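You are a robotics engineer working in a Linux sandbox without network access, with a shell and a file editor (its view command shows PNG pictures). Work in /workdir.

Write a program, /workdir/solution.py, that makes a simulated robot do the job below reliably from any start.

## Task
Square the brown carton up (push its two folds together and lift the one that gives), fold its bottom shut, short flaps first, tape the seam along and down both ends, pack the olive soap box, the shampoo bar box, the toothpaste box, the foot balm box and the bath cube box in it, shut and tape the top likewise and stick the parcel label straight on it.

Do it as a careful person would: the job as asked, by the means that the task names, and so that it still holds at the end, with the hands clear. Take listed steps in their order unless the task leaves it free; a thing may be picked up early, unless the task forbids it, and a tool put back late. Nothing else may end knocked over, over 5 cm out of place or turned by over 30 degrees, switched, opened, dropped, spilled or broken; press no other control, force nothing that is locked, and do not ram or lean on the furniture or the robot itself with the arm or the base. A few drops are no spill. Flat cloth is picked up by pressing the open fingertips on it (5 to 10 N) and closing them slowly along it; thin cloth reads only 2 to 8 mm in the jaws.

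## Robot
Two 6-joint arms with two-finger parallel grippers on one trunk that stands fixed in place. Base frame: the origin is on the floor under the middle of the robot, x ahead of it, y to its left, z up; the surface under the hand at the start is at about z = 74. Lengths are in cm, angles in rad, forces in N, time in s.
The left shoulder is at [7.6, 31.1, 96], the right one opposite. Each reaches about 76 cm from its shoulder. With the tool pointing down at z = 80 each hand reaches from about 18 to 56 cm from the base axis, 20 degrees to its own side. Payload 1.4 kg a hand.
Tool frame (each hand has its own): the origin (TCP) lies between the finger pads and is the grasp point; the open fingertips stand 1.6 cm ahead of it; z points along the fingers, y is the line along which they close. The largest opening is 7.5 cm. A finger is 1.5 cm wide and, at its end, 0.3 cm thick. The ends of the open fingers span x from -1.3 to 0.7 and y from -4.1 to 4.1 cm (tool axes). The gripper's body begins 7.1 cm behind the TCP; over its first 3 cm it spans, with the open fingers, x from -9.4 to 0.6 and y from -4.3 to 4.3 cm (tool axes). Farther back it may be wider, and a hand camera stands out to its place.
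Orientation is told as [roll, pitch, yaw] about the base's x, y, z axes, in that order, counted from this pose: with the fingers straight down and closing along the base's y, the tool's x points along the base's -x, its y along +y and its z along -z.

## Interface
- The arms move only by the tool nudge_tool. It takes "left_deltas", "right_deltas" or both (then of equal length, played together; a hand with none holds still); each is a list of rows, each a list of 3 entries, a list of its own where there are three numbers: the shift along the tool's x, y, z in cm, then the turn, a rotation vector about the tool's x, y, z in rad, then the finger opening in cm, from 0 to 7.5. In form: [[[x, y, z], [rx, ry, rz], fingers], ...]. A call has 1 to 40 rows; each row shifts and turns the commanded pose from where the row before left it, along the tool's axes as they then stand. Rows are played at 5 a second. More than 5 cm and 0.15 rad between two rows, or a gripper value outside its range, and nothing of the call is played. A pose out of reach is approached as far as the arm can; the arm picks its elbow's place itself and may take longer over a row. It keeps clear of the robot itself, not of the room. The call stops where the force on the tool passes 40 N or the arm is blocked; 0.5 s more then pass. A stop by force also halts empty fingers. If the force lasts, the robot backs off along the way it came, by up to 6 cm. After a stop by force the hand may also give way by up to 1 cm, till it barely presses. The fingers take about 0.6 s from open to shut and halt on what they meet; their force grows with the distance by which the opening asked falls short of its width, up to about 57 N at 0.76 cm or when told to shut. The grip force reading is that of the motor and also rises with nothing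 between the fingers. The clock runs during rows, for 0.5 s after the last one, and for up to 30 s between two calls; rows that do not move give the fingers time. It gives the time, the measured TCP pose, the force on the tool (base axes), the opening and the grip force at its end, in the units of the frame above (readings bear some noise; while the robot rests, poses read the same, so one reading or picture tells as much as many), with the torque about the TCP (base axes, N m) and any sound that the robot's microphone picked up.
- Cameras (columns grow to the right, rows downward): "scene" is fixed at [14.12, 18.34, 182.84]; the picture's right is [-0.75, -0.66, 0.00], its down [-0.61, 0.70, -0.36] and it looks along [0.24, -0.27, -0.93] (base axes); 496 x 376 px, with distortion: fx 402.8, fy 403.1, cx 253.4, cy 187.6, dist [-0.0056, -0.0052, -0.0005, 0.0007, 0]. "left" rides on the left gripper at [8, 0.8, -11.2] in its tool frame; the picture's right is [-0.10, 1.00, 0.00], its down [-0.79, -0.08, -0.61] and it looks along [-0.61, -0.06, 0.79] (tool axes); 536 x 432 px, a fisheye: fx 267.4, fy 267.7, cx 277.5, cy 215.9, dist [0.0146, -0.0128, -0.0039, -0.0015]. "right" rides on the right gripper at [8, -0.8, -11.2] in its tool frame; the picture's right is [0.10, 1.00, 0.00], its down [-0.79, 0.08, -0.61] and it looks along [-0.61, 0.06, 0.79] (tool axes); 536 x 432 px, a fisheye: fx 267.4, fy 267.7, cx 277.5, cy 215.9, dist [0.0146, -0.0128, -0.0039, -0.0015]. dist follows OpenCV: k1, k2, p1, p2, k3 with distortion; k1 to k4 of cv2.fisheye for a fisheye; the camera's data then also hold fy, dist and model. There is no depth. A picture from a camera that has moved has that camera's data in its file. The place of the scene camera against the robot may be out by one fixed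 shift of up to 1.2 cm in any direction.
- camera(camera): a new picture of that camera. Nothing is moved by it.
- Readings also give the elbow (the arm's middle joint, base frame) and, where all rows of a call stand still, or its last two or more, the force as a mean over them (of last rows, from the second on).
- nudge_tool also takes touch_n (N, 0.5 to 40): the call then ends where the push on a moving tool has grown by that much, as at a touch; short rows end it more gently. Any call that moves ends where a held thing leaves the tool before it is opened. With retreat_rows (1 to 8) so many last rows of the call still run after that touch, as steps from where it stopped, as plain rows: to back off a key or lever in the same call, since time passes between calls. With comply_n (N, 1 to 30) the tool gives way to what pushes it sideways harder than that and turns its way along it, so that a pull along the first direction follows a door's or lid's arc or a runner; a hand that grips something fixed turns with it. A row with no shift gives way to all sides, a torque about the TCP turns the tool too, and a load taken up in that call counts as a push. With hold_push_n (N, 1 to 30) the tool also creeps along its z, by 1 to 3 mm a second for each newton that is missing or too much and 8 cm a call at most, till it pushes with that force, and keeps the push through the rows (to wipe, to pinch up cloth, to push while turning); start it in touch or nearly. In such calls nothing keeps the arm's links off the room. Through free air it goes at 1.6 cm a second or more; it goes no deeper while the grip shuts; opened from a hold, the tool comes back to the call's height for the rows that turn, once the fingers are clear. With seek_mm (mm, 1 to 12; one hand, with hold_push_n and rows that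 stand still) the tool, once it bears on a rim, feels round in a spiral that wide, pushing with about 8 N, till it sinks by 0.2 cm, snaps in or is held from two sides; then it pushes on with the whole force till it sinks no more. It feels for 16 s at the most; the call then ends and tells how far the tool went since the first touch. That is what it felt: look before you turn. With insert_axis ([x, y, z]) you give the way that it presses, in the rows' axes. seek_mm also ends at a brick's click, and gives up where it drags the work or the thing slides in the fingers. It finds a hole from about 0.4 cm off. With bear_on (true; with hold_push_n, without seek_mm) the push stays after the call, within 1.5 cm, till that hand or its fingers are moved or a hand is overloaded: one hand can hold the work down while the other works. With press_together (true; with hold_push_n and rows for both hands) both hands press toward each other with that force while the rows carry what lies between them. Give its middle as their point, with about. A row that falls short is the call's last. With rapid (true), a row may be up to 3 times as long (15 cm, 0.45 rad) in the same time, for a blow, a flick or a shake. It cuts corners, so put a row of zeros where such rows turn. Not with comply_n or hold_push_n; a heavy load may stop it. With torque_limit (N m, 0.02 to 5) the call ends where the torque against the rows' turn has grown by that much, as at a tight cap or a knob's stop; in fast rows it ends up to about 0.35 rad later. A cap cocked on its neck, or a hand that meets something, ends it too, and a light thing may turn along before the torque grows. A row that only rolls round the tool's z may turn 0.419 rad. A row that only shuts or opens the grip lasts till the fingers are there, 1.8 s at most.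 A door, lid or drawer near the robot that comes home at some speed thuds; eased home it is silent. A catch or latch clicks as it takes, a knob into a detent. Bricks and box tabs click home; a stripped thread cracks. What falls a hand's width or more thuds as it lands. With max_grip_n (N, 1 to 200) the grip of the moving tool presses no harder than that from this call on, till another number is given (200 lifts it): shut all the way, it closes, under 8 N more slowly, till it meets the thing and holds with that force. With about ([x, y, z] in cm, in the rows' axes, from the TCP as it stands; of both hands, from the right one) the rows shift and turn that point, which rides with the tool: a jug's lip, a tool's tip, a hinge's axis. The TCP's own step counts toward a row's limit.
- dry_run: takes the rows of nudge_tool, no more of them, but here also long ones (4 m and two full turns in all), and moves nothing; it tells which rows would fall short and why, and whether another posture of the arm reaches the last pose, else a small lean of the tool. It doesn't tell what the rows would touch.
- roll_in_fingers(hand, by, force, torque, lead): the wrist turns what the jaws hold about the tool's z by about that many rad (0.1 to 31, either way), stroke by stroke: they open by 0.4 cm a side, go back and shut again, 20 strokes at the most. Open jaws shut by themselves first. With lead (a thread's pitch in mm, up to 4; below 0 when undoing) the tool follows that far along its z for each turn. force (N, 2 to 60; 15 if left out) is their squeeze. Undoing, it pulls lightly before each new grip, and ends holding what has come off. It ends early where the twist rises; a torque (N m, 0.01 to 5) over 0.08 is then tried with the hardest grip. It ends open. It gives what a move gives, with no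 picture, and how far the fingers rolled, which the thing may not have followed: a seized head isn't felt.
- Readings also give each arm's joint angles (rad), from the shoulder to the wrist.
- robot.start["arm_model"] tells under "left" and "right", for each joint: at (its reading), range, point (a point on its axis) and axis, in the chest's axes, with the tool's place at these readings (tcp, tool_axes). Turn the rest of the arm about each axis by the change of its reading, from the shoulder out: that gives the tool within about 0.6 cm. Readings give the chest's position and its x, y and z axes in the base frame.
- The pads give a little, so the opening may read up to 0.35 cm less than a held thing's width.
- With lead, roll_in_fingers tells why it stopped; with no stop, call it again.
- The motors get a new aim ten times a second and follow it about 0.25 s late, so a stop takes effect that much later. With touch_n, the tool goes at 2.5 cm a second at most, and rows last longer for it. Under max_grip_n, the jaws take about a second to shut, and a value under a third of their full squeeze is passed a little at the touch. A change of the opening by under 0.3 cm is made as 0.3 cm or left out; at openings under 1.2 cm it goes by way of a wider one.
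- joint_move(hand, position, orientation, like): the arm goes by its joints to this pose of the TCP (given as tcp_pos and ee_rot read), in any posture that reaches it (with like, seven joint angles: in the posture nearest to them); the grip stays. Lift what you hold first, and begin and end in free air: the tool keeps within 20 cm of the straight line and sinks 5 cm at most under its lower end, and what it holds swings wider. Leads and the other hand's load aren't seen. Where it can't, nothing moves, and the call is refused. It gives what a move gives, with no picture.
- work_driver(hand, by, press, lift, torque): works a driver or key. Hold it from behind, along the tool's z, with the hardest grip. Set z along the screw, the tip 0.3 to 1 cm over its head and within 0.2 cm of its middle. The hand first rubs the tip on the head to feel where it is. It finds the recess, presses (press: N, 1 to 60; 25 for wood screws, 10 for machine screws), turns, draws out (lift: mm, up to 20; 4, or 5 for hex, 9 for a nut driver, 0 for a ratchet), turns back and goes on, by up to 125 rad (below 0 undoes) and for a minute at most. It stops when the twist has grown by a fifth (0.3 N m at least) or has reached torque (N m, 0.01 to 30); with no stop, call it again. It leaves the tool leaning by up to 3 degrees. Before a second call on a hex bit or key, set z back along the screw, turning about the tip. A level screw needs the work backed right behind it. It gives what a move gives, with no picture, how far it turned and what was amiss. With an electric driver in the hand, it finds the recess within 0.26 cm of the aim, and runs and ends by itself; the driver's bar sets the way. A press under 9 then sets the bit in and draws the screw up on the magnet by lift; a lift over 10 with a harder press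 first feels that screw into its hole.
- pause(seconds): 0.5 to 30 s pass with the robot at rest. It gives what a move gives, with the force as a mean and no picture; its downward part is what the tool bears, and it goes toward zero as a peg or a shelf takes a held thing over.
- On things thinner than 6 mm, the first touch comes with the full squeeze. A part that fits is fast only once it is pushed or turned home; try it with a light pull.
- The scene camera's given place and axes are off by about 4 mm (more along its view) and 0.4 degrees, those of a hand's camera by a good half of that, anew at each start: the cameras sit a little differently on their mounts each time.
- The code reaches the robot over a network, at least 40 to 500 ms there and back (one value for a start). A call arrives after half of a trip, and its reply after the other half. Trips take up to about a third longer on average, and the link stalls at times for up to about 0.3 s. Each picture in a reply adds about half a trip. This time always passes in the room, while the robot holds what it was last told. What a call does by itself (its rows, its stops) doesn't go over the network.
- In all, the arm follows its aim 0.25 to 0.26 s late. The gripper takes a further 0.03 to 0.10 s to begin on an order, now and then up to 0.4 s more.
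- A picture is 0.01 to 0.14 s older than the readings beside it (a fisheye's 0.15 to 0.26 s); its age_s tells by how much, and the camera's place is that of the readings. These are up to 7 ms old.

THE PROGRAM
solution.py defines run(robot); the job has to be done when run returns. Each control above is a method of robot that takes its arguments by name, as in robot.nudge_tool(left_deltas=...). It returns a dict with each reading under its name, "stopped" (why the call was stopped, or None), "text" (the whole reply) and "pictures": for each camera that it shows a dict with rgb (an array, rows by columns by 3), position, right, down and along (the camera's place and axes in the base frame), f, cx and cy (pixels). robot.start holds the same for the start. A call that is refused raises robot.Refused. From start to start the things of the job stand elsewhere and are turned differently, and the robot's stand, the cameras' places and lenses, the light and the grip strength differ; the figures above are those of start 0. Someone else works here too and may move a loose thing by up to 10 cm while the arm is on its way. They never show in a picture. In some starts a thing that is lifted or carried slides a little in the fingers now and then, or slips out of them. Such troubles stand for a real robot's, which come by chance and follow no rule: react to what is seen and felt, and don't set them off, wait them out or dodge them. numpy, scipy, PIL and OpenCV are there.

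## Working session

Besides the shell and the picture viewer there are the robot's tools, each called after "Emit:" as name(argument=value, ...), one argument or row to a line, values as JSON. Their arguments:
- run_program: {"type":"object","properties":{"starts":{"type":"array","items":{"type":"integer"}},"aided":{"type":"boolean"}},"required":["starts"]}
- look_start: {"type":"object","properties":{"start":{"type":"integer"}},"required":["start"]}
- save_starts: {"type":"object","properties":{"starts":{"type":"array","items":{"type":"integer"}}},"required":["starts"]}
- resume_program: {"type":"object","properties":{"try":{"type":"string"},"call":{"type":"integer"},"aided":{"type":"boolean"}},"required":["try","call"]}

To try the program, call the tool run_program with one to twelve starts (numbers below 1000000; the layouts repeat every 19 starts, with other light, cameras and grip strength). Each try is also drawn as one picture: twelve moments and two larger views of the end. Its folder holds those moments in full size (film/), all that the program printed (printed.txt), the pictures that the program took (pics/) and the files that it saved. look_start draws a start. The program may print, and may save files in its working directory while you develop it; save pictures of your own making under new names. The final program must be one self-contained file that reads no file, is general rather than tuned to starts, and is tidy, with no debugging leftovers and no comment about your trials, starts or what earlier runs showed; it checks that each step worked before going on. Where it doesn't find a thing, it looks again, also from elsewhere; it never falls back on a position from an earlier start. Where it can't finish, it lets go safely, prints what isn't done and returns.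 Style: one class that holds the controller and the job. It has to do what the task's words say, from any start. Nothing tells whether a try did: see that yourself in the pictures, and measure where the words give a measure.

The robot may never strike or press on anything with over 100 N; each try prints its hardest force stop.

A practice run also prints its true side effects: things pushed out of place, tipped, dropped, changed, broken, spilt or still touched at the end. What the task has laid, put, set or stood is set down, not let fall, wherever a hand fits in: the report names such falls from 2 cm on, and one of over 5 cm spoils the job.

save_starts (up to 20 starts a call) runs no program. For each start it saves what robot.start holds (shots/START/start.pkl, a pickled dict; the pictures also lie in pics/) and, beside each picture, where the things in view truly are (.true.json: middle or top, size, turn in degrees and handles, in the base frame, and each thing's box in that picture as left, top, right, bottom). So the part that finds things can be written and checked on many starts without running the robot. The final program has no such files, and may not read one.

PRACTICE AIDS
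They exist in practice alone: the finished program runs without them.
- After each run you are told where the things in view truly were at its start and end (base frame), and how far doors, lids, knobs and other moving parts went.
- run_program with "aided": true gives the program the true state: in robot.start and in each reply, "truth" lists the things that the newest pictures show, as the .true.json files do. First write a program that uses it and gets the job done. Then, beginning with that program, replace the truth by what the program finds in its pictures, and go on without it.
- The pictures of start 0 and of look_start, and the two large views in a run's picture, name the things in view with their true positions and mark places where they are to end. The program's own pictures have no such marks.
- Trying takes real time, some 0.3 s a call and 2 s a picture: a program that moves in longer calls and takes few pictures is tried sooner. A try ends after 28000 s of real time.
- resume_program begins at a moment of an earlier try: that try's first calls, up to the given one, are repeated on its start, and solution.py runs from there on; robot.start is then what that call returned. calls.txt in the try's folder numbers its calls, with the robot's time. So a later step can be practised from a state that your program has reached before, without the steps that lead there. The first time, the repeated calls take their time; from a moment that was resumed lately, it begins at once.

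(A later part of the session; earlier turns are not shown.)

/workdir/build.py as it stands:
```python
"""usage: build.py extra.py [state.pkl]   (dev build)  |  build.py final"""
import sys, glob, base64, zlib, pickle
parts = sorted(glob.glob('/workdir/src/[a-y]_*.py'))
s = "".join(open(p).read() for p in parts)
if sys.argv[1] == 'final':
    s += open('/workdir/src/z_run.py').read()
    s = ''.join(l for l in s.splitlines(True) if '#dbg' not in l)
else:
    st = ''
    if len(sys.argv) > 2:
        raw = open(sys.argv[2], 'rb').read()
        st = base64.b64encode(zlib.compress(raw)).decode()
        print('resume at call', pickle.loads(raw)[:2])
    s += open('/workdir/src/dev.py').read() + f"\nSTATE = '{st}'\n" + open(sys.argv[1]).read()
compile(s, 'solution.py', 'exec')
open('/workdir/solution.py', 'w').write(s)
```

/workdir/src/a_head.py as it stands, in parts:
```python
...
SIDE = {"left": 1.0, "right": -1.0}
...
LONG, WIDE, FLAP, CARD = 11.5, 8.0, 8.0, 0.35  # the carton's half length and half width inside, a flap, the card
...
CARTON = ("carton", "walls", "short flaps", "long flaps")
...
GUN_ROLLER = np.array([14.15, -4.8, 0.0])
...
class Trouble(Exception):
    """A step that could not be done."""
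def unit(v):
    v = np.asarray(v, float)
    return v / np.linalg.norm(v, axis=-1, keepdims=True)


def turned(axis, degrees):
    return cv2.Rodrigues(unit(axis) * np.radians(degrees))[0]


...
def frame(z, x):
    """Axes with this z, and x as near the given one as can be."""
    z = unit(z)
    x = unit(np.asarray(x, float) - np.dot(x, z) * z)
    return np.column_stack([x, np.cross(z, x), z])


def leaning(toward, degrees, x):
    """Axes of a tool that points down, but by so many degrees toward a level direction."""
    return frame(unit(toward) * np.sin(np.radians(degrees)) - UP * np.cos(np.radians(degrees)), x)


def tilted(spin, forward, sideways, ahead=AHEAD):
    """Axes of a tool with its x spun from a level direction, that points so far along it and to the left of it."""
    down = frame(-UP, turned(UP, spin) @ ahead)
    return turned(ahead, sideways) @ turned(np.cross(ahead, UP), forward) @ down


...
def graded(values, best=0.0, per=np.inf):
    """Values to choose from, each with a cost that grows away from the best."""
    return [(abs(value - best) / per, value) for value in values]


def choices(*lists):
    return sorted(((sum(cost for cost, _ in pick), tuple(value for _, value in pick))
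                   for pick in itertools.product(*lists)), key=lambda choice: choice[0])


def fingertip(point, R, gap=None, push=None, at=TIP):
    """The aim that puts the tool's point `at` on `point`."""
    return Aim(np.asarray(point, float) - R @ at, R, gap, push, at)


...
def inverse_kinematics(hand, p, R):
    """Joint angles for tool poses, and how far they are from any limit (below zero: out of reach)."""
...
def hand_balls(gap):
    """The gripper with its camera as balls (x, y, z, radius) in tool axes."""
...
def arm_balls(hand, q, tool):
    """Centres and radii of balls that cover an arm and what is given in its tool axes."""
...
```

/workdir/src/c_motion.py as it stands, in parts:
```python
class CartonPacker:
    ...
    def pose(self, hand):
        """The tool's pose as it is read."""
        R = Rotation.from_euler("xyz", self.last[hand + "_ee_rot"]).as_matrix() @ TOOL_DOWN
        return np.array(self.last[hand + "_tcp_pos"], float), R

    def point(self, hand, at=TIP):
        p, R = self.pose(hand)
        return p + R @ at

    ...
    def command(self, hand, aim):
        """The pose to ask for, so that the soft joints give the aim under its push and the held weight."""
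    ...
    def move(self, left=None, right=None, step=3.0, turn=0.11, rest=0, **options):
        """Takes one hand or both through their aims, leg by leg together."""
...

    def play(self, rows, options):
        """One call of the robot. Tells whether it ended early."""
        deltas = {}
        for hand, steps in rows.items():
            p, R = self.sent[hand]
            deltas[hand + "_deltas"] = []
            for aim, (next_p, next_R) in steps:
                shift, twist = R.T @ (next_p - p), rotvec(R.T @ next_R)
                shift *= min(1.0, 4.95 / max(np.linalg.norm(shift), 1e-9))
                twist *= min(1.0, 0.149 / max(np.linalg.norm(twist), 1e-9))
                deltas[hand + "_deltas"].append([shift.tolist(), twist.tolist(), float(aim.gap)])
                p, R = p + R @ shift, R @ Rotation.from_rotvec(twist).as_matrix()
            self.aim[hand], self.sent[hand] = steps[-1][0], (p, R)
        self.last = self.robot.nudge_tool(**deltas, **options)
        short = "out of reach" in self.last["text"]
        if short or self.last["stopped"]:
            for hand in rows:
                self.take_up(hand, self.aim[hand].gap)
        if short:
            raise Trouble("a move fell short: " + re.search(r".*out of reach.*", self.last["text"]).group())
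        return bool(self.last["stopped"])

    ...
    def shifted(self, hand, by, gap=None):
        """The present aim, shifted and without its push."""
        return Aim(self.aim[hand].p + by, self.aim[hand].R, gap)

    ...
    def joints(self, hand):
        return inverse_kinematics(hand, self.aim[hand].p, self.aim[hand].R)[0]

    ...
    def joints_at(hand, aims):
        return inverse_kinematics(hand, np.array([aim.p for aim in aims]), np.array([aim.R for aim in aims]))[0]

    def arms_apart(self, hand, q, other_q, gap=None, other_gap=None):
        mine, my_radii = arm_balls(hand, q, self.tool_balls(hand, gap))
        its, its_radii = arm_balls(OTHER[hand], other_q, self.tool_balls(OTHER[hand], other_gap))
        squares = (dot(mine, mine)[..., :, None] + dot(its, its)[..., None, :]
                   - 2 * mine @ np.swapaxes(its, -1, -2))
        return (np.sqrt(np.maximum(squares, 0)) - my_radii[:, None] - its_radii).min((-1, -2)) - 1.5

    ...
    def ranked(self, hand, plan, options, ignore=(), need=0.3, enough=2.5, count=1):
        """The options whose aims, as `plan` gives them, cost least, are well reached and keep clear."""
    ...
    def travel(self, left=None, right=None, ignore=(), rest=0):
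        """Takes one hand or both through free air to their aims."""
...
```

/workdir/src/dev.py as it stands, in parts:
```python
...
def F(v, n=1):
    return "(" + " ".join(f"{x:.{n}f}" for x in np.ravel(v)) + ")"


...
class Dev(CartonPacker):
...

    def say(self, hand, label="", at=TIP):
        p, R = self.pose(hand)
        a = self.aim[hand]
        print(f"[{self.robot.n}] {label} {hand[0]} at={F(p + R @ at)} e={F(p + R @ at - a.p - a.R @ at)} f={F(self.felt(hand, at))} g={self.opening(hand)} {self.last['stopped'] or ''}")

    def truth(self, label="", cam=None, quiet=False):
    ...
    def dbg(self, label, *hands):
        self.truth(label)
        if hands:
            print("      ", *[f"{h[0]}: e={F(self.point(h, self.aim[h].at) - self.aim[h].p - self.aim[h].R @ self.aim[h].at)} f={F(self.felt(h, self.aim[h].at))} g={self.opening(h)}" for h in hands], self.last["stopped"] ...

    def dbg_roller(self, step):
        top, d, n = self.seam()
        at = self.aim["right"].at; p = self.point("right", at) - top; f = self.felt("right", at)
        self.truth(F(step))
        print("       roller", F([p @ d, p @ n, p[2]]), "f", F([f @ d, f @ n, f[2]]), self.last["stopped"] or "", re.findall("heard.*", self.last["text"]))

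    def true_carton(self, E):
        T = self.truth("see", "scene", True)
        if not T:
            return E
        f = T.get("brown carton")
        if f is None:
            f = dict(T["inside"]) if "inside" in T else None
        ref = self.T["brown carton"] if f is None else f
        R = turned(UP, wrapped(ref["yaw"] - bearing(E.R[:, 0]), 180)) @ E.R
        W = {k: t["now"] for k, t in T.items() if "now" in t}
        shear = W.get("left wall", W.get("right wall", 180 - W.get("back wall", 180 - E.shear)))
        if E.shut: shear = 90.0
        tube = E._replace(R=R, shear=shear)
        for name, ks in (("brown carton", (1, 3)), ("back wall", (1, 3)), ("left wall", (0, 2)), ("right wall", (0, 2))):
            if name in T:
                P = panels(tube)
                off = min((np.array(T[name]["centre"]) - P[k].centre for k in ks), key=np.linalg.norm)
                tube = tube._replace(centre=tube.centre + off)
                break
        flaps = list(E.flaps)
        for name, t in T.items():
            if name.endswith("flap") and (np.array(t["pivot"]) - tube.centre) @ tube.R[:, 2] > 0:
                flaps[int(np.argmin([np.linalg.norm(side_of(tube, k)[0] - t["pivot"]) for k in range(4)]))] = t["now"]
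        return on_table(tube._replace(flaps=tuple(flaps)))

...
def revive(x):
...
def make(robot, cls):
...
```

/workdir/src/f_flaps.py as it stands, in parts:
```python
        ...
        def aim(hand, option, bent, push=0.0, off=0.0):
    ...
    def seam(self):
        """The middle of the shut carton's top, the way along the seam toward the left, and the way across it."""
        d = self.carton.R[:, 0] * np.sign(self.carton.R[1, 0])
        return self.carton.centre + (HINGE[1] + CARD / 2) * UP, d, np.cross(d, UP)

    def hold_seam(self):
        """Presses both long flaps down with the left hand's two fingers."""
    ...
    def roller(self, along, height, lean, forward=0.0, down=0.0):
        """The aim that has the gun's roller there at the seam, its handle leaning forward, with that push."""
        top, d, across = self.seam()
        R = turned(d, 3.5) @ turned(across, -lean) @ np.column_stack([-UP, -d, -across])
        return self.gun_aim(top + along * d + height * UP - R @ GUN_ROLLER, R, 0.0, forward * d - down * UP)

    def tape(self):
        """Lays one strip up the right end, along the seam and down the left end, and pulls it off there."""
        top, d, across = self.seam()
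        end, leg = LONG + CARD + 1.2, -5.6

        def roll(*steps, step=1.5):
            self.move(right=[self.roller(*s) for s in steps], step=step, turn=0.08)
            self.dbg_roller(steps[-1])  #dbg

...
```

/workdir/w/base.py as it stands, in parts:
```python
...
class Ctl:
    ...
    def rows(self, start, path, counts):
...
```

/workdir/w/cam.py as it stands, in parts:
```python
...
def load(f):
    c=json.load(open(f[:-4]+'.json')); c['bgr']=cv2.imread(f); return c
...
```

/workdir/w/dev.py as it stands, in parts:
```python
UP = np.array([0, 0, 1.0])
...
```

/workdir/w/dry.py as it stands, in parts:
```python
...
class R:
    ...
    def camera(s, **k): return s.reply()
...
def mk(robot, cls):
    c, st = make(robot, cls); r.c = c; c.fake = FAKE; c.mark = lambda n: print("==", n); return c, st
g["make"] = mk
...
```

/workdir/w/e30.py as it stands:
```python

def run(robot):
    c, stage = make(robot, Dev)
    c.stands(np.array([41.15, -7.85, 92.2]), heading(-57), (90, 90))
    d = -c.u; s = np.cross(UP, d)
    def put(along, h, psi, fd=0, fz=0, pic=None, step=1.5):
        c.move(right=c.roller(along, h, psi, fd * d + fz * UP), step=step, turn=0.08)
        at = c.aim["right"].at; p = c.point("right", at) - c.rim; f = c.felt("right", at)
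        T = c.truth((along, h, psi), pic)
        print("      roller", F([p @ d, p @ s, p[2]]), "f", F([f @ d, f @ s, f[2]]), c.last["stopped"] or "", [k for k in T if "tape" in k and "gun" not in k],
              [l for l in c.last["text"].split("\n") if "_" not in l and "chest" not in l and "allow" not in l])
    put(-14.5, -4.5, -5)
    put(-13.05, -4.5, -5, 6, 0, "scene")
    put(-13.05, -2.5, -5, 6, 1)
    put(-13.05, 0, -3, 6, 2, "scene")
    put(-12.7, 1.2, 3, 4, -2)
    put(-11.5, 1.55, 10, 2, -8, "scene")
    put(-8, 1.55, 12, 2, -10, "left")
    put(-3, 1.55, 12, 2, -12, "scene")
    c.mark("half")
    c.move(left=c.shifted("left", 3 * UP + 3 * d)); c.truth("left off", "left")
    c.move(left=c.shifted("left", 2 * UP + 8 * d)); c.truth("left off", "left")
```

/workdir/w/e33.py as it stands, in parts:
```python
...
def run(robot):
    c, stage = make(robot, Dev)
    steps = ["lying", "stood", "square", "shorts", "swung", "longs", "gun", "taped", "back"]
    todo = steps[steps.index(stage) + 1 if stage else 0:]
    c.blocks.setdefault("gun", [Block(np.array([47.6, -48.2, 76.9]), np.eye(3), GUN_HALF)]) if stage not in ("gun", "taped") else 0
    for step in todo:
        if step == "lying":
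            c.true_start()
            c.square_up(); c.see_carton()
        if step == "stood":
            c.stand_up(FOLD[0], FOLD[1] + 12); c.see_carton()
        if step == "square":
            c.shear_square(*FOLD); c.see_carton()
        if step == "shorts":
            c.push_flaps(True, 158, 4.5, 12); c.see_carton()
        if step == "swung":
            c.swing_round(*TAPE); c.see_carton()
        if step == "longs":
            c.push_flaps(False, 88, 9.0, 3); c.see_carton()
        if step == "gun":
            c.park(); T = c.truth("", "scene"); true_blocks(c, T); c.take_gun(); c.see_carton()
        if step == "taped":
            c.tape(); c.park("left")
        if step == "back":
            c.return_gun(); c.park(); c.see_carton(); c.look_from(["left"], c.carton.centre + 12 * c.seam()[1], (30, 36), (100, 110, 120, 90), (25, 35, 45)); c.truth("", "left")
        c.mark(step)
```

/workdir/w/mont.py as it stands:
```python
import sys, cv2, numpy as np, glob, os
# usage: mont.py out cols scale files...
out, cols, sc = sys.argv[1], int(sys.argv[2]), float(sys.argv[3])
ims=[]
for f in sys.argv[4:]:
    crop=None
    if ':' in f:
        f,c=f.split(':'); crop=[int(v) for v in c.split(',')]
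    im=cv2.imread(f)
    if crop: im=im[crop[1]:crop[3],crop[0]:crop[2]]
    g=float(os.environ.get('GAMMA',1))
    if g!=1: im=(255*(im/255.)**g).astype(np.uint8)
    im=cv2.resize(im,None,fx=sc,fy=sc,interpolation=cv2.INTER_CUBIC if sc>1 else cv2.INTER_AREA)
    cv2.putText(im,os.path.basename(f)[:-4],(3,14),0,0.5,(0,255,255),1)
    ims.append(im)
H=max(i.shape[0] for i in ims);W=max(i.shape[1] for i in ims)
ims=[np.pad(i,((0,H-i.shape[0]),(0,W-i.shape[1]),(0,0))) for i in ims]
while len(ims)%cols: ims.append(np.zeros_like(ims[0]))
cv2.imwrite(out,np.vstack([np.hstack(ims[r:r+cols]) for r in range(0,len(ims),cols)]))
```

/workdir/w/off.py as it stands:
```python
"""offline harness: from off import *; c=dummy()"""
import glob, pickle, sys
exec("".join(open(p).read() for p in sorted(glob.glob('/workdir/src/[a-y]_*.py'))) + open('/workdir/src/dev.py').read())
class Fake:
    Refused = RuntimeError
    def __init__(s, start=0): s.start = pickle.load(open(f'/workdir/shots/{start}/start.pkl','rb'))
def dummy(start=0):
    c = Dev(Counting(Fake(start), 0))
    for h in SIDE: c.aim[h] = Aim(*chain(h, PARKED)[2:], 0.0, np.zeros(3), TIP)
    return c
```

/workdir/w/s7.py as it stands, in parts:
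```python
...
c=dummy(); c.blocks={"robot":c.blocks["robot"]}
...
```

View /workdir/runs/057_start17/film.png

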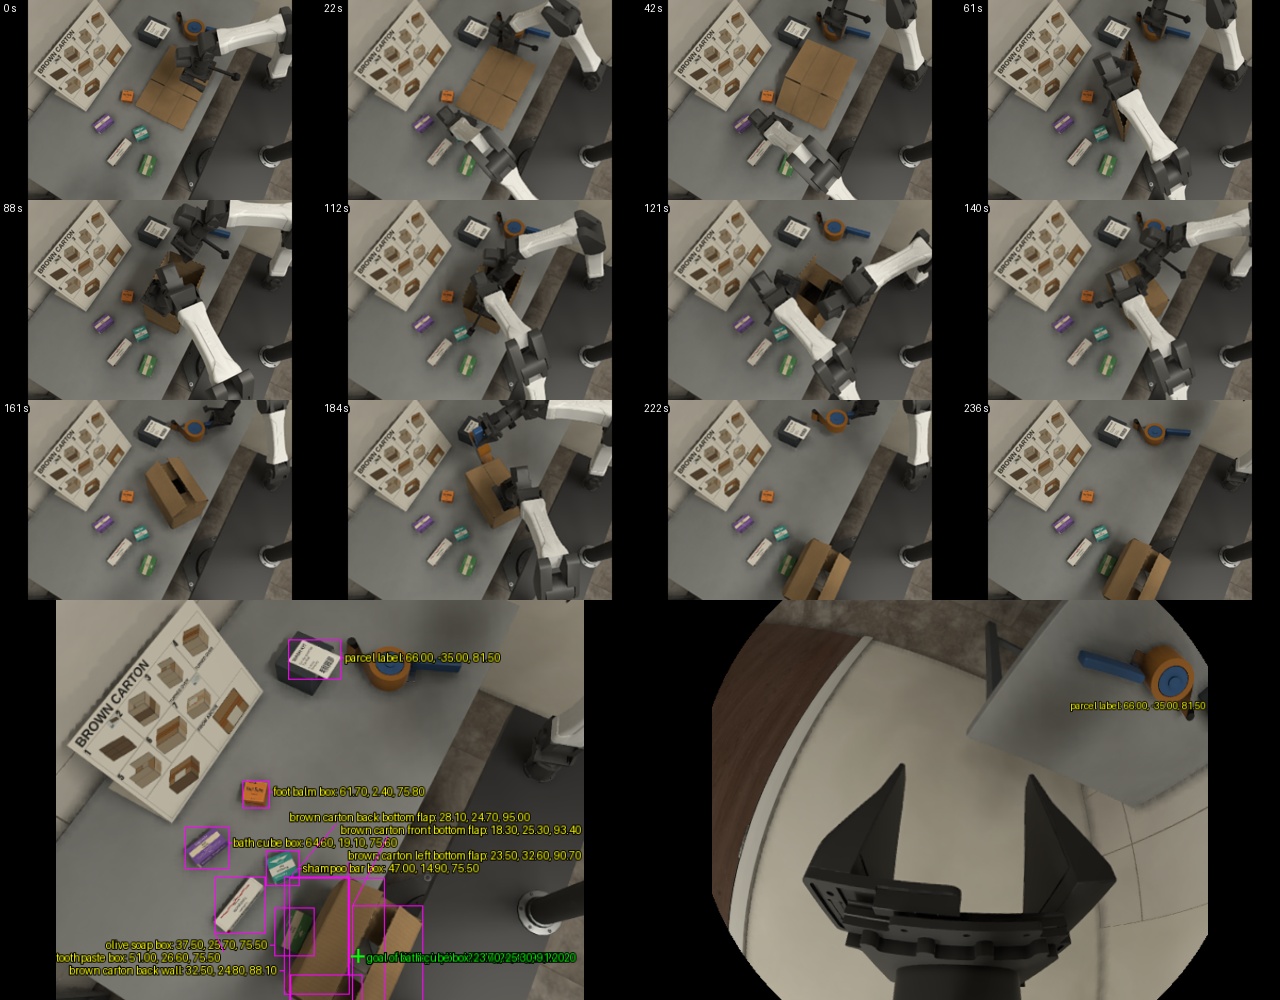

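```bash
cd /workdir; grep -l "tape gun" shots/*/pics/*.true.json | head -3; python3 - <<'EOF'
import json,glob
for f in sorted(glob.glob('/workdir/shots/*/pics/*scene.true.json'))[:6]:
    d=json.load(open(f)); L=d if isinstance(d,list) else d.get('things',d.get('truth'))
    for t in L:
        if 'gun' in t['name'] or 'label' in t['name']: print(f[9:20],t)
EOF
grep -n "tilt\|truth" w/gun.py w/e8.py w/e30.py | head -20; ls runs/057_start17/pics | head -50
```

```text
shots/0/pics/000_left.true.json
shots/0/pics/000_right.true.json
shots/0/pics/000_scene.true.json
shots/0/pic {'name': 'parcel label', 'centre': [63.9, -34.3, 81.5], 'size': [7.6, 11.4, 0.0], 'yaw': -98.0, 'tilt': 0, 'foot_top_z': [81.4, 81.6], 'box': [221, 61, 264, 99]}
shots/0/pic {'name': 'blue tape gun', 'centre': [49.9, -55.6, 76.9], 'size': [30.7, 12.5, 5.8], 'yaw': -4.0, 'tilt': 0, 'foot_top_z': [74.0, 79.8], 'handles': [[40.4, -56.6, 76.9]], 'box': [293, 27, 365, 101]}
shots/1/pic {'name': 'parcel label', 'centre': [58.7, -36.7, 81.5], 'size': [7.6, 11.4, 0.0], 'yaw': -84.0, 'tilt': 0, 'foot_top_z': [81.4, 81.6], 'box': [384, 68, 417, 110]}
shots/10/pi {'name': 'parcel label', 'centre': [71.0, -40.0, 81.5], 'size': [7.6, 11.4, 0.0], 'yaw': -90.0, 'tilt': 0, 'foot_top_z': [81.4, 81.6], 'box': [226, 40, 271, 74]}
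shots/11/pi {'name': 'parcel label', 'centre': [66.1, -27.1, 81.5], 'size': [7.6, 11.4, 0.0], 'yaw': -95.0, 'tilt': 0, 'foot_top_z': [81.4, 81.6], 'box': [322, 57, 362, 96]}
shots/11/pi {'name': 'blue tape gun', 'centre': [43.3, -39.1, 76.9], 'size': [30.7, 12.5, 5.8], 'yaw': 17.0, 'tilt': 0, 'foot_top_z': [74.0, 79.8], 'handles': [[34.9, -43.5, 76.9]], 'box': [382, 79, 457, 147]}
shots/12/pi {'name': 'parcel label', 'centre': [59.1, -32.8, 81.5], 'size': [7.6, 11.4, 0.0], 'yaw': -87.0, 'tilt': 0, 'foot_top_z': [81.4, 81.6], 'box': [375, 51, 413, 97]}
shots/13/pi {'name': 'parcel label', 'centre': [68.5, -32.9, 81.5], 'size': [7.6, 11.4, 0.0], 'yaw': -111.0, 'tilt': 0, 'foot_top_z': [81.4, 81.6], 'box': [226, 47, 268, 84]}
w/e8.py:11:    T = c.truth()
w/e8.py:29:    T = c.truth(); print(T.get("blue tape gun"), [k for k in T if "tape" in k])
w/e8.py:35:    T = c.truth(); print(T.get("blue tape gun"), [k for k in T if "tape" in k])
w/e30.py:9:        T = c.truth((along, h, psi), pic)
w/e30.py:21:    c.move(left=c.shifted("left", 3 * UP + 3 * d)); c.truth("left off", "left")
w/e30.py:22:    c.move(left=c.shifted("left", 2 * UP + 8 * d)); c.truth("left off", "left")
025_scene.json
025_scene.png
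035_scene.json
035_scene.png
046_scene.json
046_scene.png
054_scene.json
054_scene.png
064_scene.json
064_scene.png
070_scene.json
070_scene.png
072_scene.json
072_scene.png
079_scene.json
079_scene.png
118_scene.json
118_scene.png
```

```bash
cd /workdir; python3 - <<'EOF'
p='src/f_flaps.py'; s=open(p).read()
a=s.index("    def tape(self)")
s=s[:a]+'''    def roll(self, *steps, step=1.5):
        """Takes the roller through these steps. Gives where it is then read: along the seam and over the top."""
        self.move(right=[self.roller(*s) for s in steps], step=step, turn=0.08)
        self.dbg_roller(steps[-1])  #dbg
        top, d, _ = self.seam()
        off = self.point("right", self.aim["right"].at) - top
        return off @ d, off[2]

    def side_hold(self):
        """Aims for the left hand to press on the carton's top from the side, out of the gun's way."""
        top, d, across = self.seam()

        def plan(hand, along, spin, lean, sweep):
            R = tilted(spin, lean, sweep, -across)
            return [fingertip(top + along * d + 6.3 * across + z * UP, R, 0.0, -push * UP)
                    for z, push in ((3, 0), (0, 16))]

        later = self.joints_at("right", [self.roller(*s) for s in ((-2, 1.2, 12), (4, 1.2, 20), (10, 1.2, 42),
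                                                                  (13, -6, 50), (19, -6, 35))])
        options = choices(graded((-3, 0, 3), 0, 20), graded(range(0, 360, 45)), graded(range(0, 46, 15), 30, 100),
                          graded(range(-45, 46, 15), 0, 100))
        found = self.ranked("left", plan, options, (*CARTON, "arm"), count=60)
        if not found:
            raise Trouble("there is no way to hold the carton for the tape")
        return max(found, key=lambda f: f[0] + min(2.5, self.arms_apart(
            "right", later, self.joints_at("left", f[2])[1], None, 0.0).min()))[2]

    def tape(self):
        """Lays one strip up the right end, along the seam and down the left end, and pulls it off there."""
        d = self.seam()[1]
        end, leg = LONG + CARD + 1.2, -6.0
        steady = self.side_hold()
        self.travel(right=self.roller(-end - 3.5, leg, -5))
        self.hold_seam()
        self.dbg("hold", "left")  #dbg
        wall, _ = self.roll((-end, leg, -5), (-end, leg, -5, 4.5))
        self.dbg_pictures()  #dbg
        self.roll((wall, leg, -5, 5.5), (wall, -3, -5, 5.5, -1), (wall, -1.8, -5, 4.5, -1))
        for height in np.arange(0.3, 4.0, 0.8):
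            along, z = self.roll((wall, height, -3, 2.8, -1))
            if along > wall + 1.5:
                break
        else:
            raise Trouble("the roller does not get onto the carton")
        _, level = self.roll((along, z, 0, 0.5, 1), (along, z - 0.5, 5, 0.5, 8))
        self.roll((wall + 5, level, 12, 1, 10), (wall + 9.5, level, 12, 1, 12))
        self.dbg_pictures()  #dbg
        self.move(left=self.shifted("left", 3 * UP + 1 * d))
        self.travel(left=steady[0]._replace(gap=0.0))
        self.move(left=steady[1], step=1.2)
        self.dbg("steady", "left")  #dbg
        far = wall + 2 * end
        _, level = self.roll((far - 9, level, 25, 1, 10), (far - 4.5, level, 42, 0.5, 8), step=2.0)
        self.dbg_pictures()  #dbg
        self.roll((far - 3, level, 47, 0.5, 6))
        for along in np.arange(far - 1.2, far + 3.5, 0.8):
            wall, z = self.roll((along, level, 50, 0.5, 3.5))
            if z < level - 1.0:
                break
        else:
            raise Trouble("the roller does not get off the carton")
        wall, _ = self.roll((wall + 0.2, level - 2.6, 50), (wall, level - 2.6, 50, -5.5, 0.5))
        self.roll((wall, level - 1.2 + leg, 50, -5.5, 1))
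        self.dbg_pictures()  #dbg
        self.roll((wall, leg, 50), (wall + 1.5, leg, 40))
        for out in (3, 5, 7, 9, 11):
            self.roll((wall + out, leg + 0.3 * out, 30))
            if "snap" in self.last["text"]:
                break
        self.move(left=steady[0])
'''
open(p,'w').write(s)
p='src/dev.py'; s=open(p).read()
s=s.replace('''    def true_carton(self, E):''','''    def dbg_pictures(self):
        self.robot.camera(camera="left")
        T = self.truth("", "scene", True)
        g = T.get("blue tape gun") or {}
        if "handles" in g:
            top, d, n = self.seam()
            v = unit(np.array(g["centre"]) - g["handles"][0]); R = frame(-n - (-n @ v) * v, v) @ turned(UP, -9.9)
            p = np.array(g["centre"]) + R @ GUN_ROLLER - top
            print("       TRUE roller", F([p @ d, p @ n, p[2]]), g["tilt"], g["yaw"])

    def true_carton(self, E):''')
s=s.replace('''        self.truth(F(step))
        print("       roller", F([p @ d, p @ n, p[2]]), "f", F([f @ d, f @ n, f[2]]), self.last["stopped"] or "", re.findall("heard.*", self.last["text"]))''',
'''        c = (self.truth(quiet=True).get("brown carton") or {})
        print(f"  R{self.robot.n}", F(step), "->", F([p @ d, p @ n, p[2]]), "f", F([f @ d, f @ n, f[2]]), c.get("centre", ""), c.get("yaw", ""), self.last["stopped"] or "", *re.findall("heard.*", self.last["text"]))''')
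open(p,'w').write(s)
EOF
python3 build.py w/e33.py runs/057_start17/state_gun.pkl
```

```text
resume at call (62, 'gun')
```

Emit:
resume_program(
  try="057_start17",
  call=62,
  aided=true,
)

```text
start 17: the program crashed; ended at 191 s after 14 calls; force stops 0; side effects: kit carton front bottom is still touched; tape gun is still touched; picture: runs/058_start17/film.png
truly, at the start (base frame, cm): brown carton middle [44.0, -7.0, 74.2], turned -90.0 degrees; olive soap box middle [37.2, 25.6, 75.5], turned -82.0 degrees; brown carton inside top [39.5, -7.0, 82.3], turned -90.0 degrees; shampoo bar box middle [47.0, 14.9, 75.5], turned 52.0 degrees; toothpaste box middle [51.0, 26.6, 75.5], turned 82.0 degrees; foot balm box middle [61.7, 2.4, 75.8], turned -160.0 degrees; bath cube box middle [64.6, 19.1, 75.6], turned -110.0 degrees; parcel label middle [66.0, -35.0, 81.5], turned -90.0 degrees; brown carton front bottom flap middle [34.9, -7.0, 74.2], turned to 0.0 degrees (shut 90.0, open 0.0); brown carton left bottom flap middle [35.3, -3.5, 74.8], turned to 0.0 degrees (shut 90.0, open 0.0); brown carton back bottom flap middle [34.9, -23.0, 75.1], turned to 0.0 degrees (shut 90.0, open 0.0); brown carton left wall middle [44.0, -3.5, 74.8], turned to 2.0 degrees (shut 90.0, open 0.0); brown carton back wall middle [44.0, -23.0, 75.1], turned to 178.0 degrees (shut 90.0, open 0.0); brown carton front top flap middle [53.1, -7.0, 74.2], turned to 0.0 degrees (shut 90.0, open 0.0); brown carton left top flap middle [52.7, -3.5, 74.8], turned to 0.0 degrees (shut 90.0, open 0.0); brown carton back top flap middle [53.1, -23.0, 75.1], turned to 0.0 degrees (shut 90.0, open 0.0)
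truly, at the end (base frame, cm): brown carton middle [36.5, -13.5, 87.1], turned -32.0 degrees; olive soap box middle [37.2, 25.6, 75.5], turned -82.0 degrees; brown carton inside top [40.8, -6.5, 91.6], turned -32.0 degrees; shampoo bar box middle [47.0, 14.9, 75.5], turned 52.0 degrees; toothpaste box middle [51.0, 26.6, 75.5], turned 82.0 degrees; foot balm box middle [61.7, 2.4, 75.8], turned -160.0 degrees; bath cube box middle [64.6, 19.1, 75.6], turned -110.0 degrees; parcel label middle [66.0, -35.0, 81.5], turned -90.0 degrees; brown carton left bottom flap middle [34.5, -2.8, 91.2], turned to 99.2 degrees (shut 90.0, open 0.0); brown carton left wall middle [31.2, -0.5, 87.1], turned to 87.6 degrees (shut 90.0, open 0.0); blue tape gun middle [45.4, -8.5, 108.6], turned -49.0 degrees; brown carton front bottom flap middle [38.7, -10.0, 92.2], turned to 90.5 degrees (shut 90.0, open 0.0); brown carton back bottom flap middle [43.6, -3.4, 92.2], turned to 90.6 degrees (shut 90.0, open 0.0); brown carton back wall middle [45.7, 0.1, 87.1], turned to 92.4 degrees (shut 90.0, open 0.0); brown carton left top flap middle [31.1, -0.5, 78.4], turned to -1.3 degrees (shut 90.0, open 0.0); brown carton right bottom flap middle [47.7, -10.6, 91.1], turned to 100.3 degrees (shut 90.0, open 0.0)
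truly, parts that move: brown carton front bottom flap turns from 90 (shut) to 0 (open) degrees: 0 at the start, -5.1 to 90.6 on the way, 90.5 at the end; brown carton left bottom flap turns from 90 (shut) to 0 (open) degrees: 0 at the start, -1.2 to 163.1 on the way, 99.2 at the end; brown carton back bottom flap turns from 90 (shut) to 0 (open) degrees: 0 at the start, -10.3 to 90.6 on the way, 90.6 at the end; brown carton left wall turns from 90 (shut) to 0 (open) degrees: 2 at the start, 2 to 130.9 on the way, 87.6 at the end; brown carton back wall turns from 90 (shut) to 0 (open) degrees: 178 at the start, 49.1 to 178 on the way, 92.4 at the end; brown carton front top flap turns from 90 (shut) to 0 (open) degrees: 0 at the start, 0 to 7.4 on the way, 0.2 at the end; brown carton left top flap turns from 90 (shut) to 0 (open) degrees: 0 at the start, -1.4 to 0 on the way, -1.3 at the end; brown carton back top flap turns from 90 (shut) to 0 (open) degrees: 0 at the start, 0 to 0.8 on the way, 0.6 at the end
   choose hold the flaps down [(-0.0, 'left', (30,))]
  T65 hold wall=88 bbf=90 fbf=90 lbf=99 ltf=-1 rbf=100 ([36.5, -13.5, 87.1], -32.0, 90) 
       l: e=(-0.6 0.9 -0.7) f=(0.5 -0.5 -15.7) g=5.55 
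  R66 (-13.0 -6.0 -5.0 4.5) -> (-11.7 -0.1 -6.1) f (3.6 -0.3 0.3) [36.5, -13.5, 87.1] -32.0 
       TRUE roller (-13.5 -0.4 -6.4) 85 -153.0
  R69 (-11.7 -1.8 -5.0 4.5 -1.0) -> (-11.6 0.0 -1.6) f (4.5 0.0 0.4) [36.5, -13.5, 87.1] -32.0  heard: rip
  R70 (-11.7 0.3 -3.0 2.8 -1.0) -> (-11.2 0.5 0.8) f (2.4 -1.0 0.3) [36.5, -13.5, 87.1] -32.0 
  R71 (-11.7 1.1 -3.0 2.8 -1.0) -> (-7.6 -0.4 1.5) f (0.6 0.1 -0.2) [36.5, -13.5, 87.1] -32.0 
  R72 (-7.6 1.0 5.0 0.5 8.0) -> (-6.5 -0.4 0.9) f (-0.0 0.5 -8.7) [36.5, -13.5, 87.1] -32.0  heard: snap, rip
  R73 (-2.2 0.9 12.0 1.0 12.0) -> (-2.7 -0.4 0.6) f (1.5 -0.3 -11.0) [36.5, -13.5, 87.1] -32.0  heard: rip
       TRUE roller (-4.3 -0.4 1.3) 85 -49.0
Traceback (most recent call last):
  File "solution.py", line 1085, in run
    c.tape(); c.park("left")
    ~~~~~~^^
  File "solution.py", line 893, in tape
    self.move(left=self.shifted("left", 3 * UP + 1 * d))
    ~~~~~~~~~^^^^^^^^^^^^^^^^^^^^^^^^^^^^^^^^^^^^^^^^^^^
  File "solution.py", line 328, in move
    if self.play({hand: r[first:first + 40] for hand, r in rows.items()}, options):
       ~~~~~~~~~^^^^^^^^^^^^^^^^^^^^^^^^^^^^^^^^^^^^^^^^^^^^^^^^^^^^^^^^^^^^^^^^^^
  File "solution.py", line 351, in play
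    raise Trouble("a move fell short: " + re.search(r".*out of reach.*", self.last["text"]).group())
<run_path>.Trouble: a move fell short: left hand out of reach, approached as far as the arm can: row 3 (row 3: the arm would meet the other arm; short by 2.5 cm and 0.07 rad)
```

```bash
cd /workdir; ls runs/058_start17/pics runs/058_start17/film; grep -n "R5\|heard\|T[0-9]" runs/053_start17/printed.txt | head -40; echo; grep -n "heard\|roller" runs/054_start17/printed.txt | head -30
```

```text
runs/058_start17/film:
00_42s.png
01_57s.png
02_64s.png
03_83s.png
04_99s.png
05_120s.png
06_127s.png
07_143s.png
08_161s.png
09_175s.png
10_181s.png
11_191s.png

runs/058_start17/pics:
084_scene.json
084_scene.png
090_left.json
090_left.png
091_scene.json
091_scene.png
097_left.json
097_left.png
098_scene.json
098_scene.png
1:  T90 (-14.5, -4.5, -5) wall=88 bbf=87 fbf=90 lbf=90 rbf=90 ([34.3, -12.3, 87.1], -57.0, 90) 
3:  T92 (-13.05, -4.5, -5) wall=88 bbf=87 fbf=90 lbf=90 rbf=90 ([34.3, -12.3, 87.1], -57.0, 90) 
4:      roller (-12.1 0.4 -4.2) f (5.4 -1.4 -1.9)  [] ['heard: rip']
5:  T93 (-13.05, -2.5, -5) wall=88 bbf=87 fbf=90 lbf=90 rbf=90 ([34.3, -12.3, 87.2], -57.0, 90) 
6:      roller (-12.1 0.1 -2.4) f (5.1 0.5 0.8)  [] ['heard: rip']
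7:  T95 (-13.05, 0, -3) wall=88 bbf=87 fbf=90 lbf=90 rbf=90 ([34.3, -12.3, 87.1], -57.0, 90) 
8:      roller (-9.1 -0.7 1.9) f (3.0 0.4 -1.2)  [] ['heard: rip']
9:  T96 (-12.7, 1.2, 3) wall=88 bbf=87 fbf=90 lbf=90 rbf=90 ([34.3, -12.3, 87.1], -57.0, 90) 
11:  T98 (-11.5, 1.55, 10) wall=88 bbf=87 fbf=90 lbf=90 rbf=90 ([34.3, -12.3, 87.1], -57.0, 90) 
12:      roller (-6.9 0.7 1.4) f (-0.8 -1.4 -10.1)  [] ['heard: rip']
13:  T100 (-8, 1.55, 12) wall=88 bbf=87 fbf=90 lbf=90 rbf=90 ([34.3, -12.3, 87.1], -57.0, 90) 
15:  T102 (-3, 1.55, 12) wall=88 bbf=88 fbf=90 lbf=90 rbf=90 ([34.3, -12.4, 87.1], -57.0, 90) 
16:      roller (-1.9 0.2 1.1) f (1.3 0.3 -11.2)  [] ['heard: rip']
18:  T104 left off wall=88 bbf=88 fbf=90 lbf=90 rbf=90 ([34.3, -12.4, 87.1], -57.0, 90) 
19:  T106 left off wall=88 bbf=88 fbf=90 lbf=90 rbf=90 ([34.3, -12.3, 87.1], -57.0, 90) 

3:      roller (5.3 0.1 0.9) f (-0.1 -0.7 -9.5)  [] ['heard: rip, rip']
5:      roller (10.6 -0.4 0.8) f (-0.1 -0.6 -8.3)  [] ['heard: rip']
7:      roller (13.4 -0.2 -1.8) f (0.4 0.8 -0.5)  [] []
9:      roller (13.1 0.1 -0.2) f (-0.9 -1.4 -0.2)  [] []
11:      roller (11.6 0.4 0.8) f (-0.9 -0.5 -0.7)  [] []
13:      roller (11.6 0.4 -1.6) f (-0.7 -0.1 -0.7)  [] []
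15:      roller (11.7 0.4 -3.7) f (-1.1 -0.5 -1.0)  [] []
18:      roller (11.6 0.5 -4.2) f (-0.8 0.1 -1.0)  [] []
20:      roller (11.5 0.6 -4.3) f (-0.7 -0.1 -0.8)  [] []
22:      roller (11.8 0.5 -4.5) f (-0.3 0.8 -0.5)  [] []
24:      roller (16.3 -0.3 -3.9) f (-0.5 -0.8 -1.3)  [] []
26:      roller (19.5 -0.5 -4.0) f (-0.4 0.3 -0.7)  [] ['heard: snap']
```

```bash
cd /workdir; python3 w/mont.py w/m.png 2 1.2 runs/058_start17/pics/090_left.png runs/058_start17/pics/091_scene.png runs/058_start17/pics/097_left.png runs/058_start17/pics/098_scene.png; cat w/e30.py
```

```text
def run(robot):
    c, stage = make(robot, Dev)
    c.stands(np.array([41.15, -7.85, 92.2]), heading(-57), (90, 90))
    d = -c.u; s = np.cross(UP, d)
    def put(along, h, psi, fd=0, fz=0, pic=None, step=1.5):
        c.move(right=c.roller(along, h, psi, fd * d + fz * UP), step=step, turn=0.08)
        at = c.aim["right"].at; p = c.point("right", at) - c.rim; f = c.felt("right", at)
        T = c.truth((along, h, psi), pic)
        print("      roller", F([p @ d, p @ s, p[2]]), "f", F([f @ d, f @ s, f[2]]), c.last["stopped"] or "", [k for k in T if "tape" in k and "gun" not in k],
              [l for l in c.last["text"].split("\n") if "_" not in l and "chest" not in l and "allow" not in l])
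    put(-14.5, -4.5, -5)
    put(-13.05, -4.5, -5, 6, 0, "scene")
    put(-13.05, -2.5, -5, 6, 1)
    put(-13.05, 0, -3, 6, 2, "scene")
    put(-12.7, 1.2, 3, 4, -2)
    put(-11.5, 1.55, 10, 2, -8, "scene")
    put(-8, 1.55, 12, 2, -10, "left")
    put(-3, 1.55, 12, 2, -12, "scene")
    c.mark("half")
    c.move(left=c.shifted("left", 3 * UP + 3 * d)); c.truth("left off", "left")
    c.move(left=c.shifted("left", 2 * UP + 8 * d)); c.truth("left off", "left")
```

View /workdir/w/m.png

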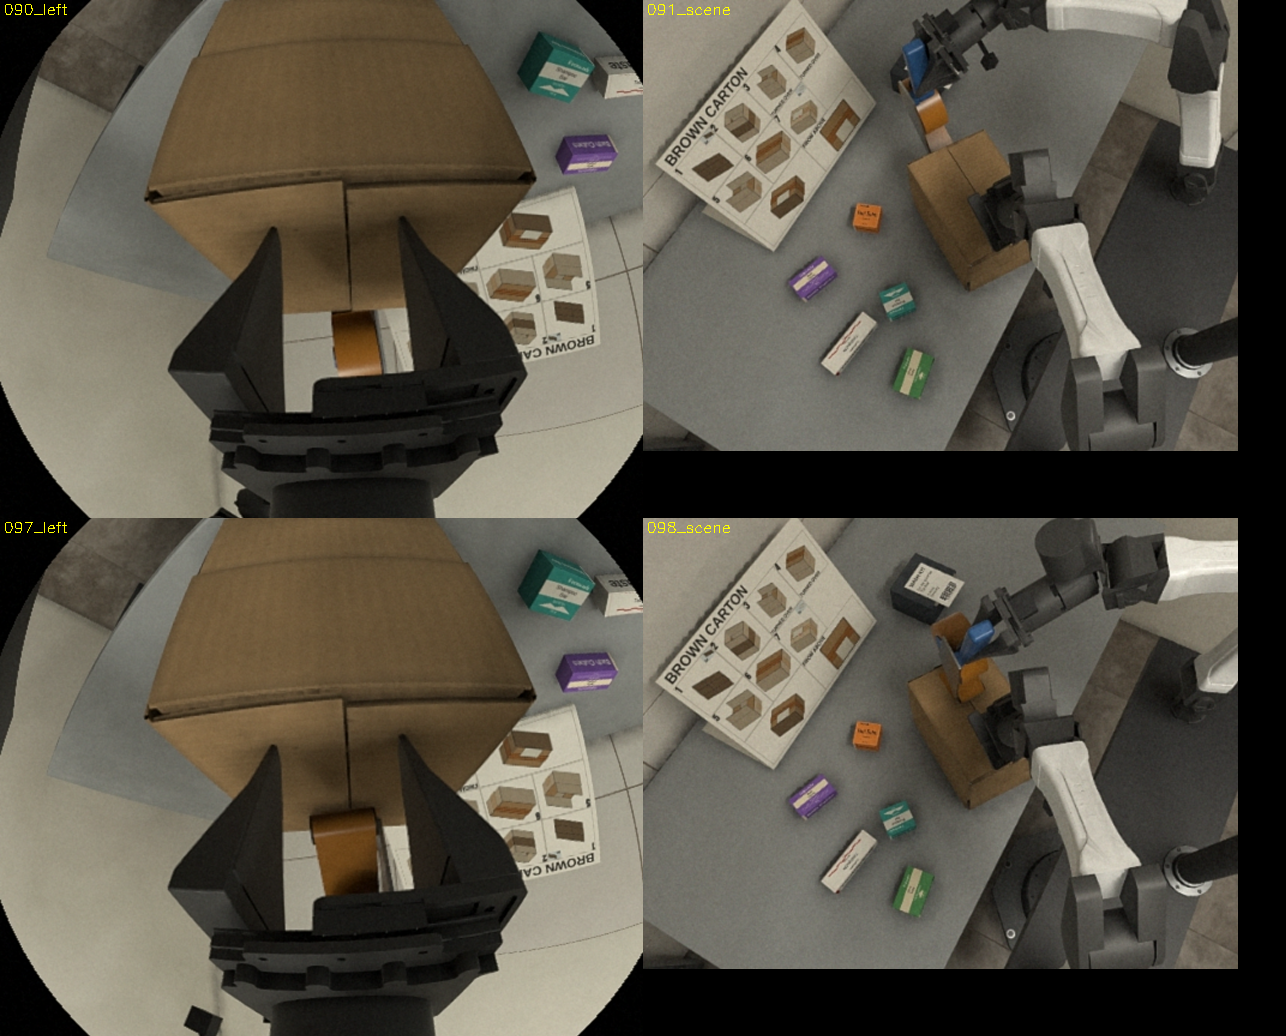

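```bash
cd /workdir; tail -3 runs/058_start17/calls.txt | cut -c1-600; cat > w/s10.py <<'EOF'
from off import *
import pickle
n,name,state,last=pickle.load(open('/workdir/runs/057_start17/state_gun.pkl','rb'))
c=dummy(); c.__dict__.update(revive(state)); c.last=last
top,d,across=c.seam()
def L(z,push,slant=30,al=7.5): return fingertip(top + al * d + z * UP, leaning(-d, slant, d), 5.6, -push * UP, np.array([0.4, 0.0, 1.6]))
for ra in ((-2.2,0.9,12,1,12),(-2.2,0.9,0,1,12),(-4,0.9,0,1,12)):
  r=c.roller(*ra)
  for nm,rp in (("aim",(r.p,r.R)),("cmd",c.command("right",r))):
    qr=inverse_kinematics("right",*rp)[0]
    for l in (L(0.1,16),L(0.1,0),L(1.6,0),L(3.1,0,30,8.5)):
        ql=inverse_kinematics("left",*c.command("left",l))[0]
        a,ar=arm_balls("left",ql,hand_balls(5.6)); b,br=arm_balls("right",qr,hand_balls(2.2))
        D=np.linalg.norm(a[:,None]-b[None],axis=-1)-ar[:,None]-br
        i,j=np.unravel_index(D.argmin(),D.shape)
        print(ra,nm,round(D.min(),1),i,j,F(a[i]),F(b[j]), "with gun",round(c.arms_apart("left",ql,qr,5.6)+1.5,1))
EOF
cd w; python3 s10.py
```

```text
74 189.7 s camera
75 189.8 s camera
76 191.0 s nudge_tool
(-2.2, 0.9, 12, 1, 12) aim 4.3 12 61 (34.5 -4.8 107.0) (38.9 -7.7 114.7) with gun 3.7
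(-2.2, 0.9, 12, 1, 12) aim -0.3 12 67 (34.5 -4.9 114.0) (37.8 -8.6 115.5) with gun -0.2
(-2.2, 0.9, 12, 1, 12) aim -0.5 12 67 (34.5 -4.9 115.5) (37.8 -8.6 115.5) with gun -0.5
(-2.2, 0.9, 12, 1, 12) aim -0.1 12 65 (33.6 -4.4 117.0) (37.8 -7.3 118.3) with gun -0.1
(-2.2, 0.9, 12, 1, 12) cmd -0.0 12 61 (34.5 -4.8 107.0) (37.0 -8.2 109.7) with gun -0.0
(-2.2, 0.9, 12, 1, 12) cmd -1.9 12 65 (34.5 -4.9 114.0) (36.8 -7.5 113.5) with gun -1.9
(-2.2, 0.9, 12, 1, 12) cmd -2.1 12 63 (34.5 -4.9 115.5) (37.5 -6.0 116.1) with gun -2.1
(-2.2, 0.9, 12, 1, 12) cmd -1.8 12 19 (33.6 -4.4 117.0) (36.0 -7.0 118.0) with gun -1.8
(-2.2, 0.9, 0, 1, 12) aim 7.6 12 61 (34.5 -4.8 107.0) (42.7 -10.1 114.9) with gun 6.2
(-2.2, 0.9, 0, 1, 12) aim 4.3 12 67 (34.5 -4.9 114.0) (41.7 -11.0 115.9) with gun 4.3
(-2.2, 0.9, 0, 1, 12) aim 4.0 12 31 (34.5 -4.9 115.5) (39.9 -12.6 116.7) with gun 4.0
(-2.2, 0.9, 0, 1, 12) aim 4.7 12 27 (33.6 -4.4 117.0) (40.4 -11.8 118.9) with gun 4.7
(-2.2, 0.9, 0, 1, 12) cmd 5.0 12 61 (34.5 -4.8 107.0) (41.8 -10.4 110.8) with gun 5.0
(-2.2, 0.9, 0, 1, 12) cmd 3.5 12 27 (34.5 -4.9 114.0) (40.1 -11.9 115.2) with gun 3.5
(-2.2, 0.9, 0, 1, 12) cmd 3.5 12 27 (34.5 -4.9 115.5) (40.1 -11.9 115.2) with gun 3.5
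(-2.2, 0.9, 0, 1, 12) cmd 4.3 12 23 (33.6 -4.4 117.0) (40.9 -11.0 117.3) with gun 4.3
(-4, 0.9, 0, 1, 12) aim 9.0 12 67 (34.5 -4.8 107.0) (43.2 -12.0 115.9) with gun 8.0
(-4, 0.9, 0, 1, 12) aim 5.9 12 31 (34.5 -4.9 114.0) (41.5 -13.5 116.7) with gun 5.9
(-4, 0.9, 0, 1, 12) aim 5.7 12 31 (34.5 -4.9 115.5) (41.5 -13.5 116.7) with gun 5.7
(-4, 0.9, 0, 1, 12) aim 6.5 12 27 (33.6 -4.4 117.0) (41.9 -12.8 118.9) with gun 6.5
(-4, 0.9, 0, 1, 12) cmd 6.6 12 67 (34.5 -4.8 107.0) (42.5 -12.2 112.0) with gun 6.6
(-4, 0.9, 0, 1, 12) cmd 5.3 12 27 (34.5 -4.9 114.0) (41.7 -12.8 115.2) with gun 5.3
(-4, 0.9, 0, 1, 12) cmd 5.2 12 27 (34.5 -4.9 115.5) (41.7 -12.8 115.2) with gun 5.2
(-4, 0.9, 0, 1, 12) cmd 6.1 12 23 (33.6 -4.4 117.0) (42.5 -11.9 117.3) with gun 6.1
```

```bash
cd /workdir; python3 - <<'EOF'
p='src/f_flaps.py'; s=open(p).read()
a=s.index("    def tape(self)")
s=s[:a]+'''    def tape(self):
        """Lays one strip up the right end, along the seam and down the left end, and pulls it off there."""
        d = self.seam()[1]
        end, leg = LONG + CARD + 1.2, 7.0
        steady = self.side_hold()
        self.travel(right=self.roller(-end - 4, 6, -5))
        self.hold_seam()
        self.dbg("hold", "left")  #dbg
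        self.roll((-8, 4, -5), step=2.5)
        self.dbg_pictures()  #dbg
        _, level = self.roll((-8, 1.2, -5, 0, 3))
        self.dbg_pictures()  #dbg
        self.roll((-8, level + 2, -5), (-end - 3.5, level + 2, -5), (-end - 3.5, level - leg, -5), step=2.0)
        wall, _ = self.roll((-end, level - leg, -5), (-end, level - leg, -5, 4.5))
        self.dbg_pictures()  #dbg
        _, z = self.roll((wall, level - leg, -5, 7), (wall, level - 3.3, -5, 7, -1))
        self.roll((wall, 2 * level - 5.3 - z, -5, 6.5, -1))
        self.roll((wall, level - 2, -5, 0.8))
        for over in (0.7, 1.4, 2.1):
            along, z = self.roll((wall, level + over, -5, 0.5, -0.5), (wall + 2, level + over, -5, 0, -0.5))
            if along > wall + 1.4:
                break
        else:
            raise Trouble("the roller does not get onto the carton")
        self.roll((along, level, -5, 0.3, 2), (along, level, -5, 0.5, 9))
        self.roll((wall + 9.5, level, -5, 1.5, 12))
        self.dbg_pictures()  #dbg
        self.move(left=self.shifted("left", 3 * UP + 1 * d))
        self.travel(left=steady[0]._replace(gap=0.0))
        self.move(left=steady[1], step=1.2)
        self.dbg("steady", "left")  #dbg
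        far = wall + 2 * end
        self.roll((far - 10, level, 20, 1.5, 10), (far - 5.5, level, 42, 1, 9), step=2.0)
        self.dbg_pictures()  #dbg
        _, level = self.roll((far - 4, level, 50, 1, 7.5))
        for along in np.arange(far - 2.4, far + 3.5, 0.8):
            wall, z = self.roll((along, level, 50, 1, 7))
            if z < level - 1.2:
                break
        else:
            raise Trouble("the roller does not get off the carton")
        self.roll((wall, z, 50), (wall, level - 2.2, 50))
        wall, _ = self.roll((wall, level - 2.2, 50, -4, 0.3))
        self.roll((wall, level - 2.2, 50, -7, 0.5), (wall, level - leg, 50, -7, 1))
        self.dbg_pictures()  #dbg
        self.roll((wall, level - leg, 50), (wall + 1.5, level - leg, 40))
        for out in (3, 5, 7, 9, 11):
            self.roll((wall + out, level - leg + 0.3 * out, 30))
            if "snap" in self.last["text"]:
                break
        self.move(left=steady[0])
'''
s=s.replace("((-2, 1.2, 12), (4, 1.2, 20),","((-2, 1.2, -5), (4, 1.2, 20),")
open(p,'w').write(s)
p='src/dev.py'; s=open(p).read()
s=s.replace('''    def say(self''','''    def play(self, rows, options):
        qs = {h: inverse_kinematics(h, *(np.array([pose[k] for _, pose in rows[h]]) for k in (0, 1)))[0] if h in rows
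              else inverse_kinematics(h, *self.sent[h])[0] for h in SIDE}
        qa = {h: self.joints_at(h, [a for a, _ in rows[h]]) if h in rows else self.joints(h) for h in SIDE}
        apart = [self.arms_apart("left", q["left"], q["right"]).min() + 1.5 for q in (qs, qa)]
        if min(apart) < 1.5:
            print("   !! arms apart (cmd, aim)", F(apart))
        return super().play(rows, options)

    def say(self''')
open(p,'w').write(s)
EOF
sed -i 's/c.return_gun(); c.park(); c.see_carton(); c.look_from(\["left"\], c.carton.centre + 12 \* c.seam()\[1\], (30, 36), (100, 110, 120, 90), (25, 35, 45)); c.truth("", "left")/c.return_gun(); c.park(); c.see_carton()/' w/e33.py
cat >> w/dry.py <<'EOF'
EOF
python3 - <<'EOF'
p='/workdir/w/dry.py'; s=open(p).read()
s=s.replace('''    c, st = make(robot, cls); r.c = c;''','''    c, st = make(robot, cls); r.c = c; roll = c.roll
    def fake_roll(*steps, **k):
        a, z = roll(*steps, **k)
        return (a, z - 3) if len(steps) == 1 and len(steps[0]) == 5 and steps[0][4] == 7 and a > 12.5 else (a, z)
    c.roll = fake_roll;''')
open(p,'w').write(s)
EOF
python3 build.py w/e33.py runs/057_start17/state_gun.pkl; python3 w/dry.py
```

```text
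resume at call (62, 'gun')Traceback (most recent call last):
  File "/workdir/w/dry.py", line 31, in <module>
    g["run"](r); print("calls", r.n, "time", round(r.t))
    ~~~~~~~~^^^
  File "<string>", line 1102, in run
  File "<string>", line 878, in tape
  File "<string>", line 517, in travel
Trouble: the right arm does not reach far enough
```

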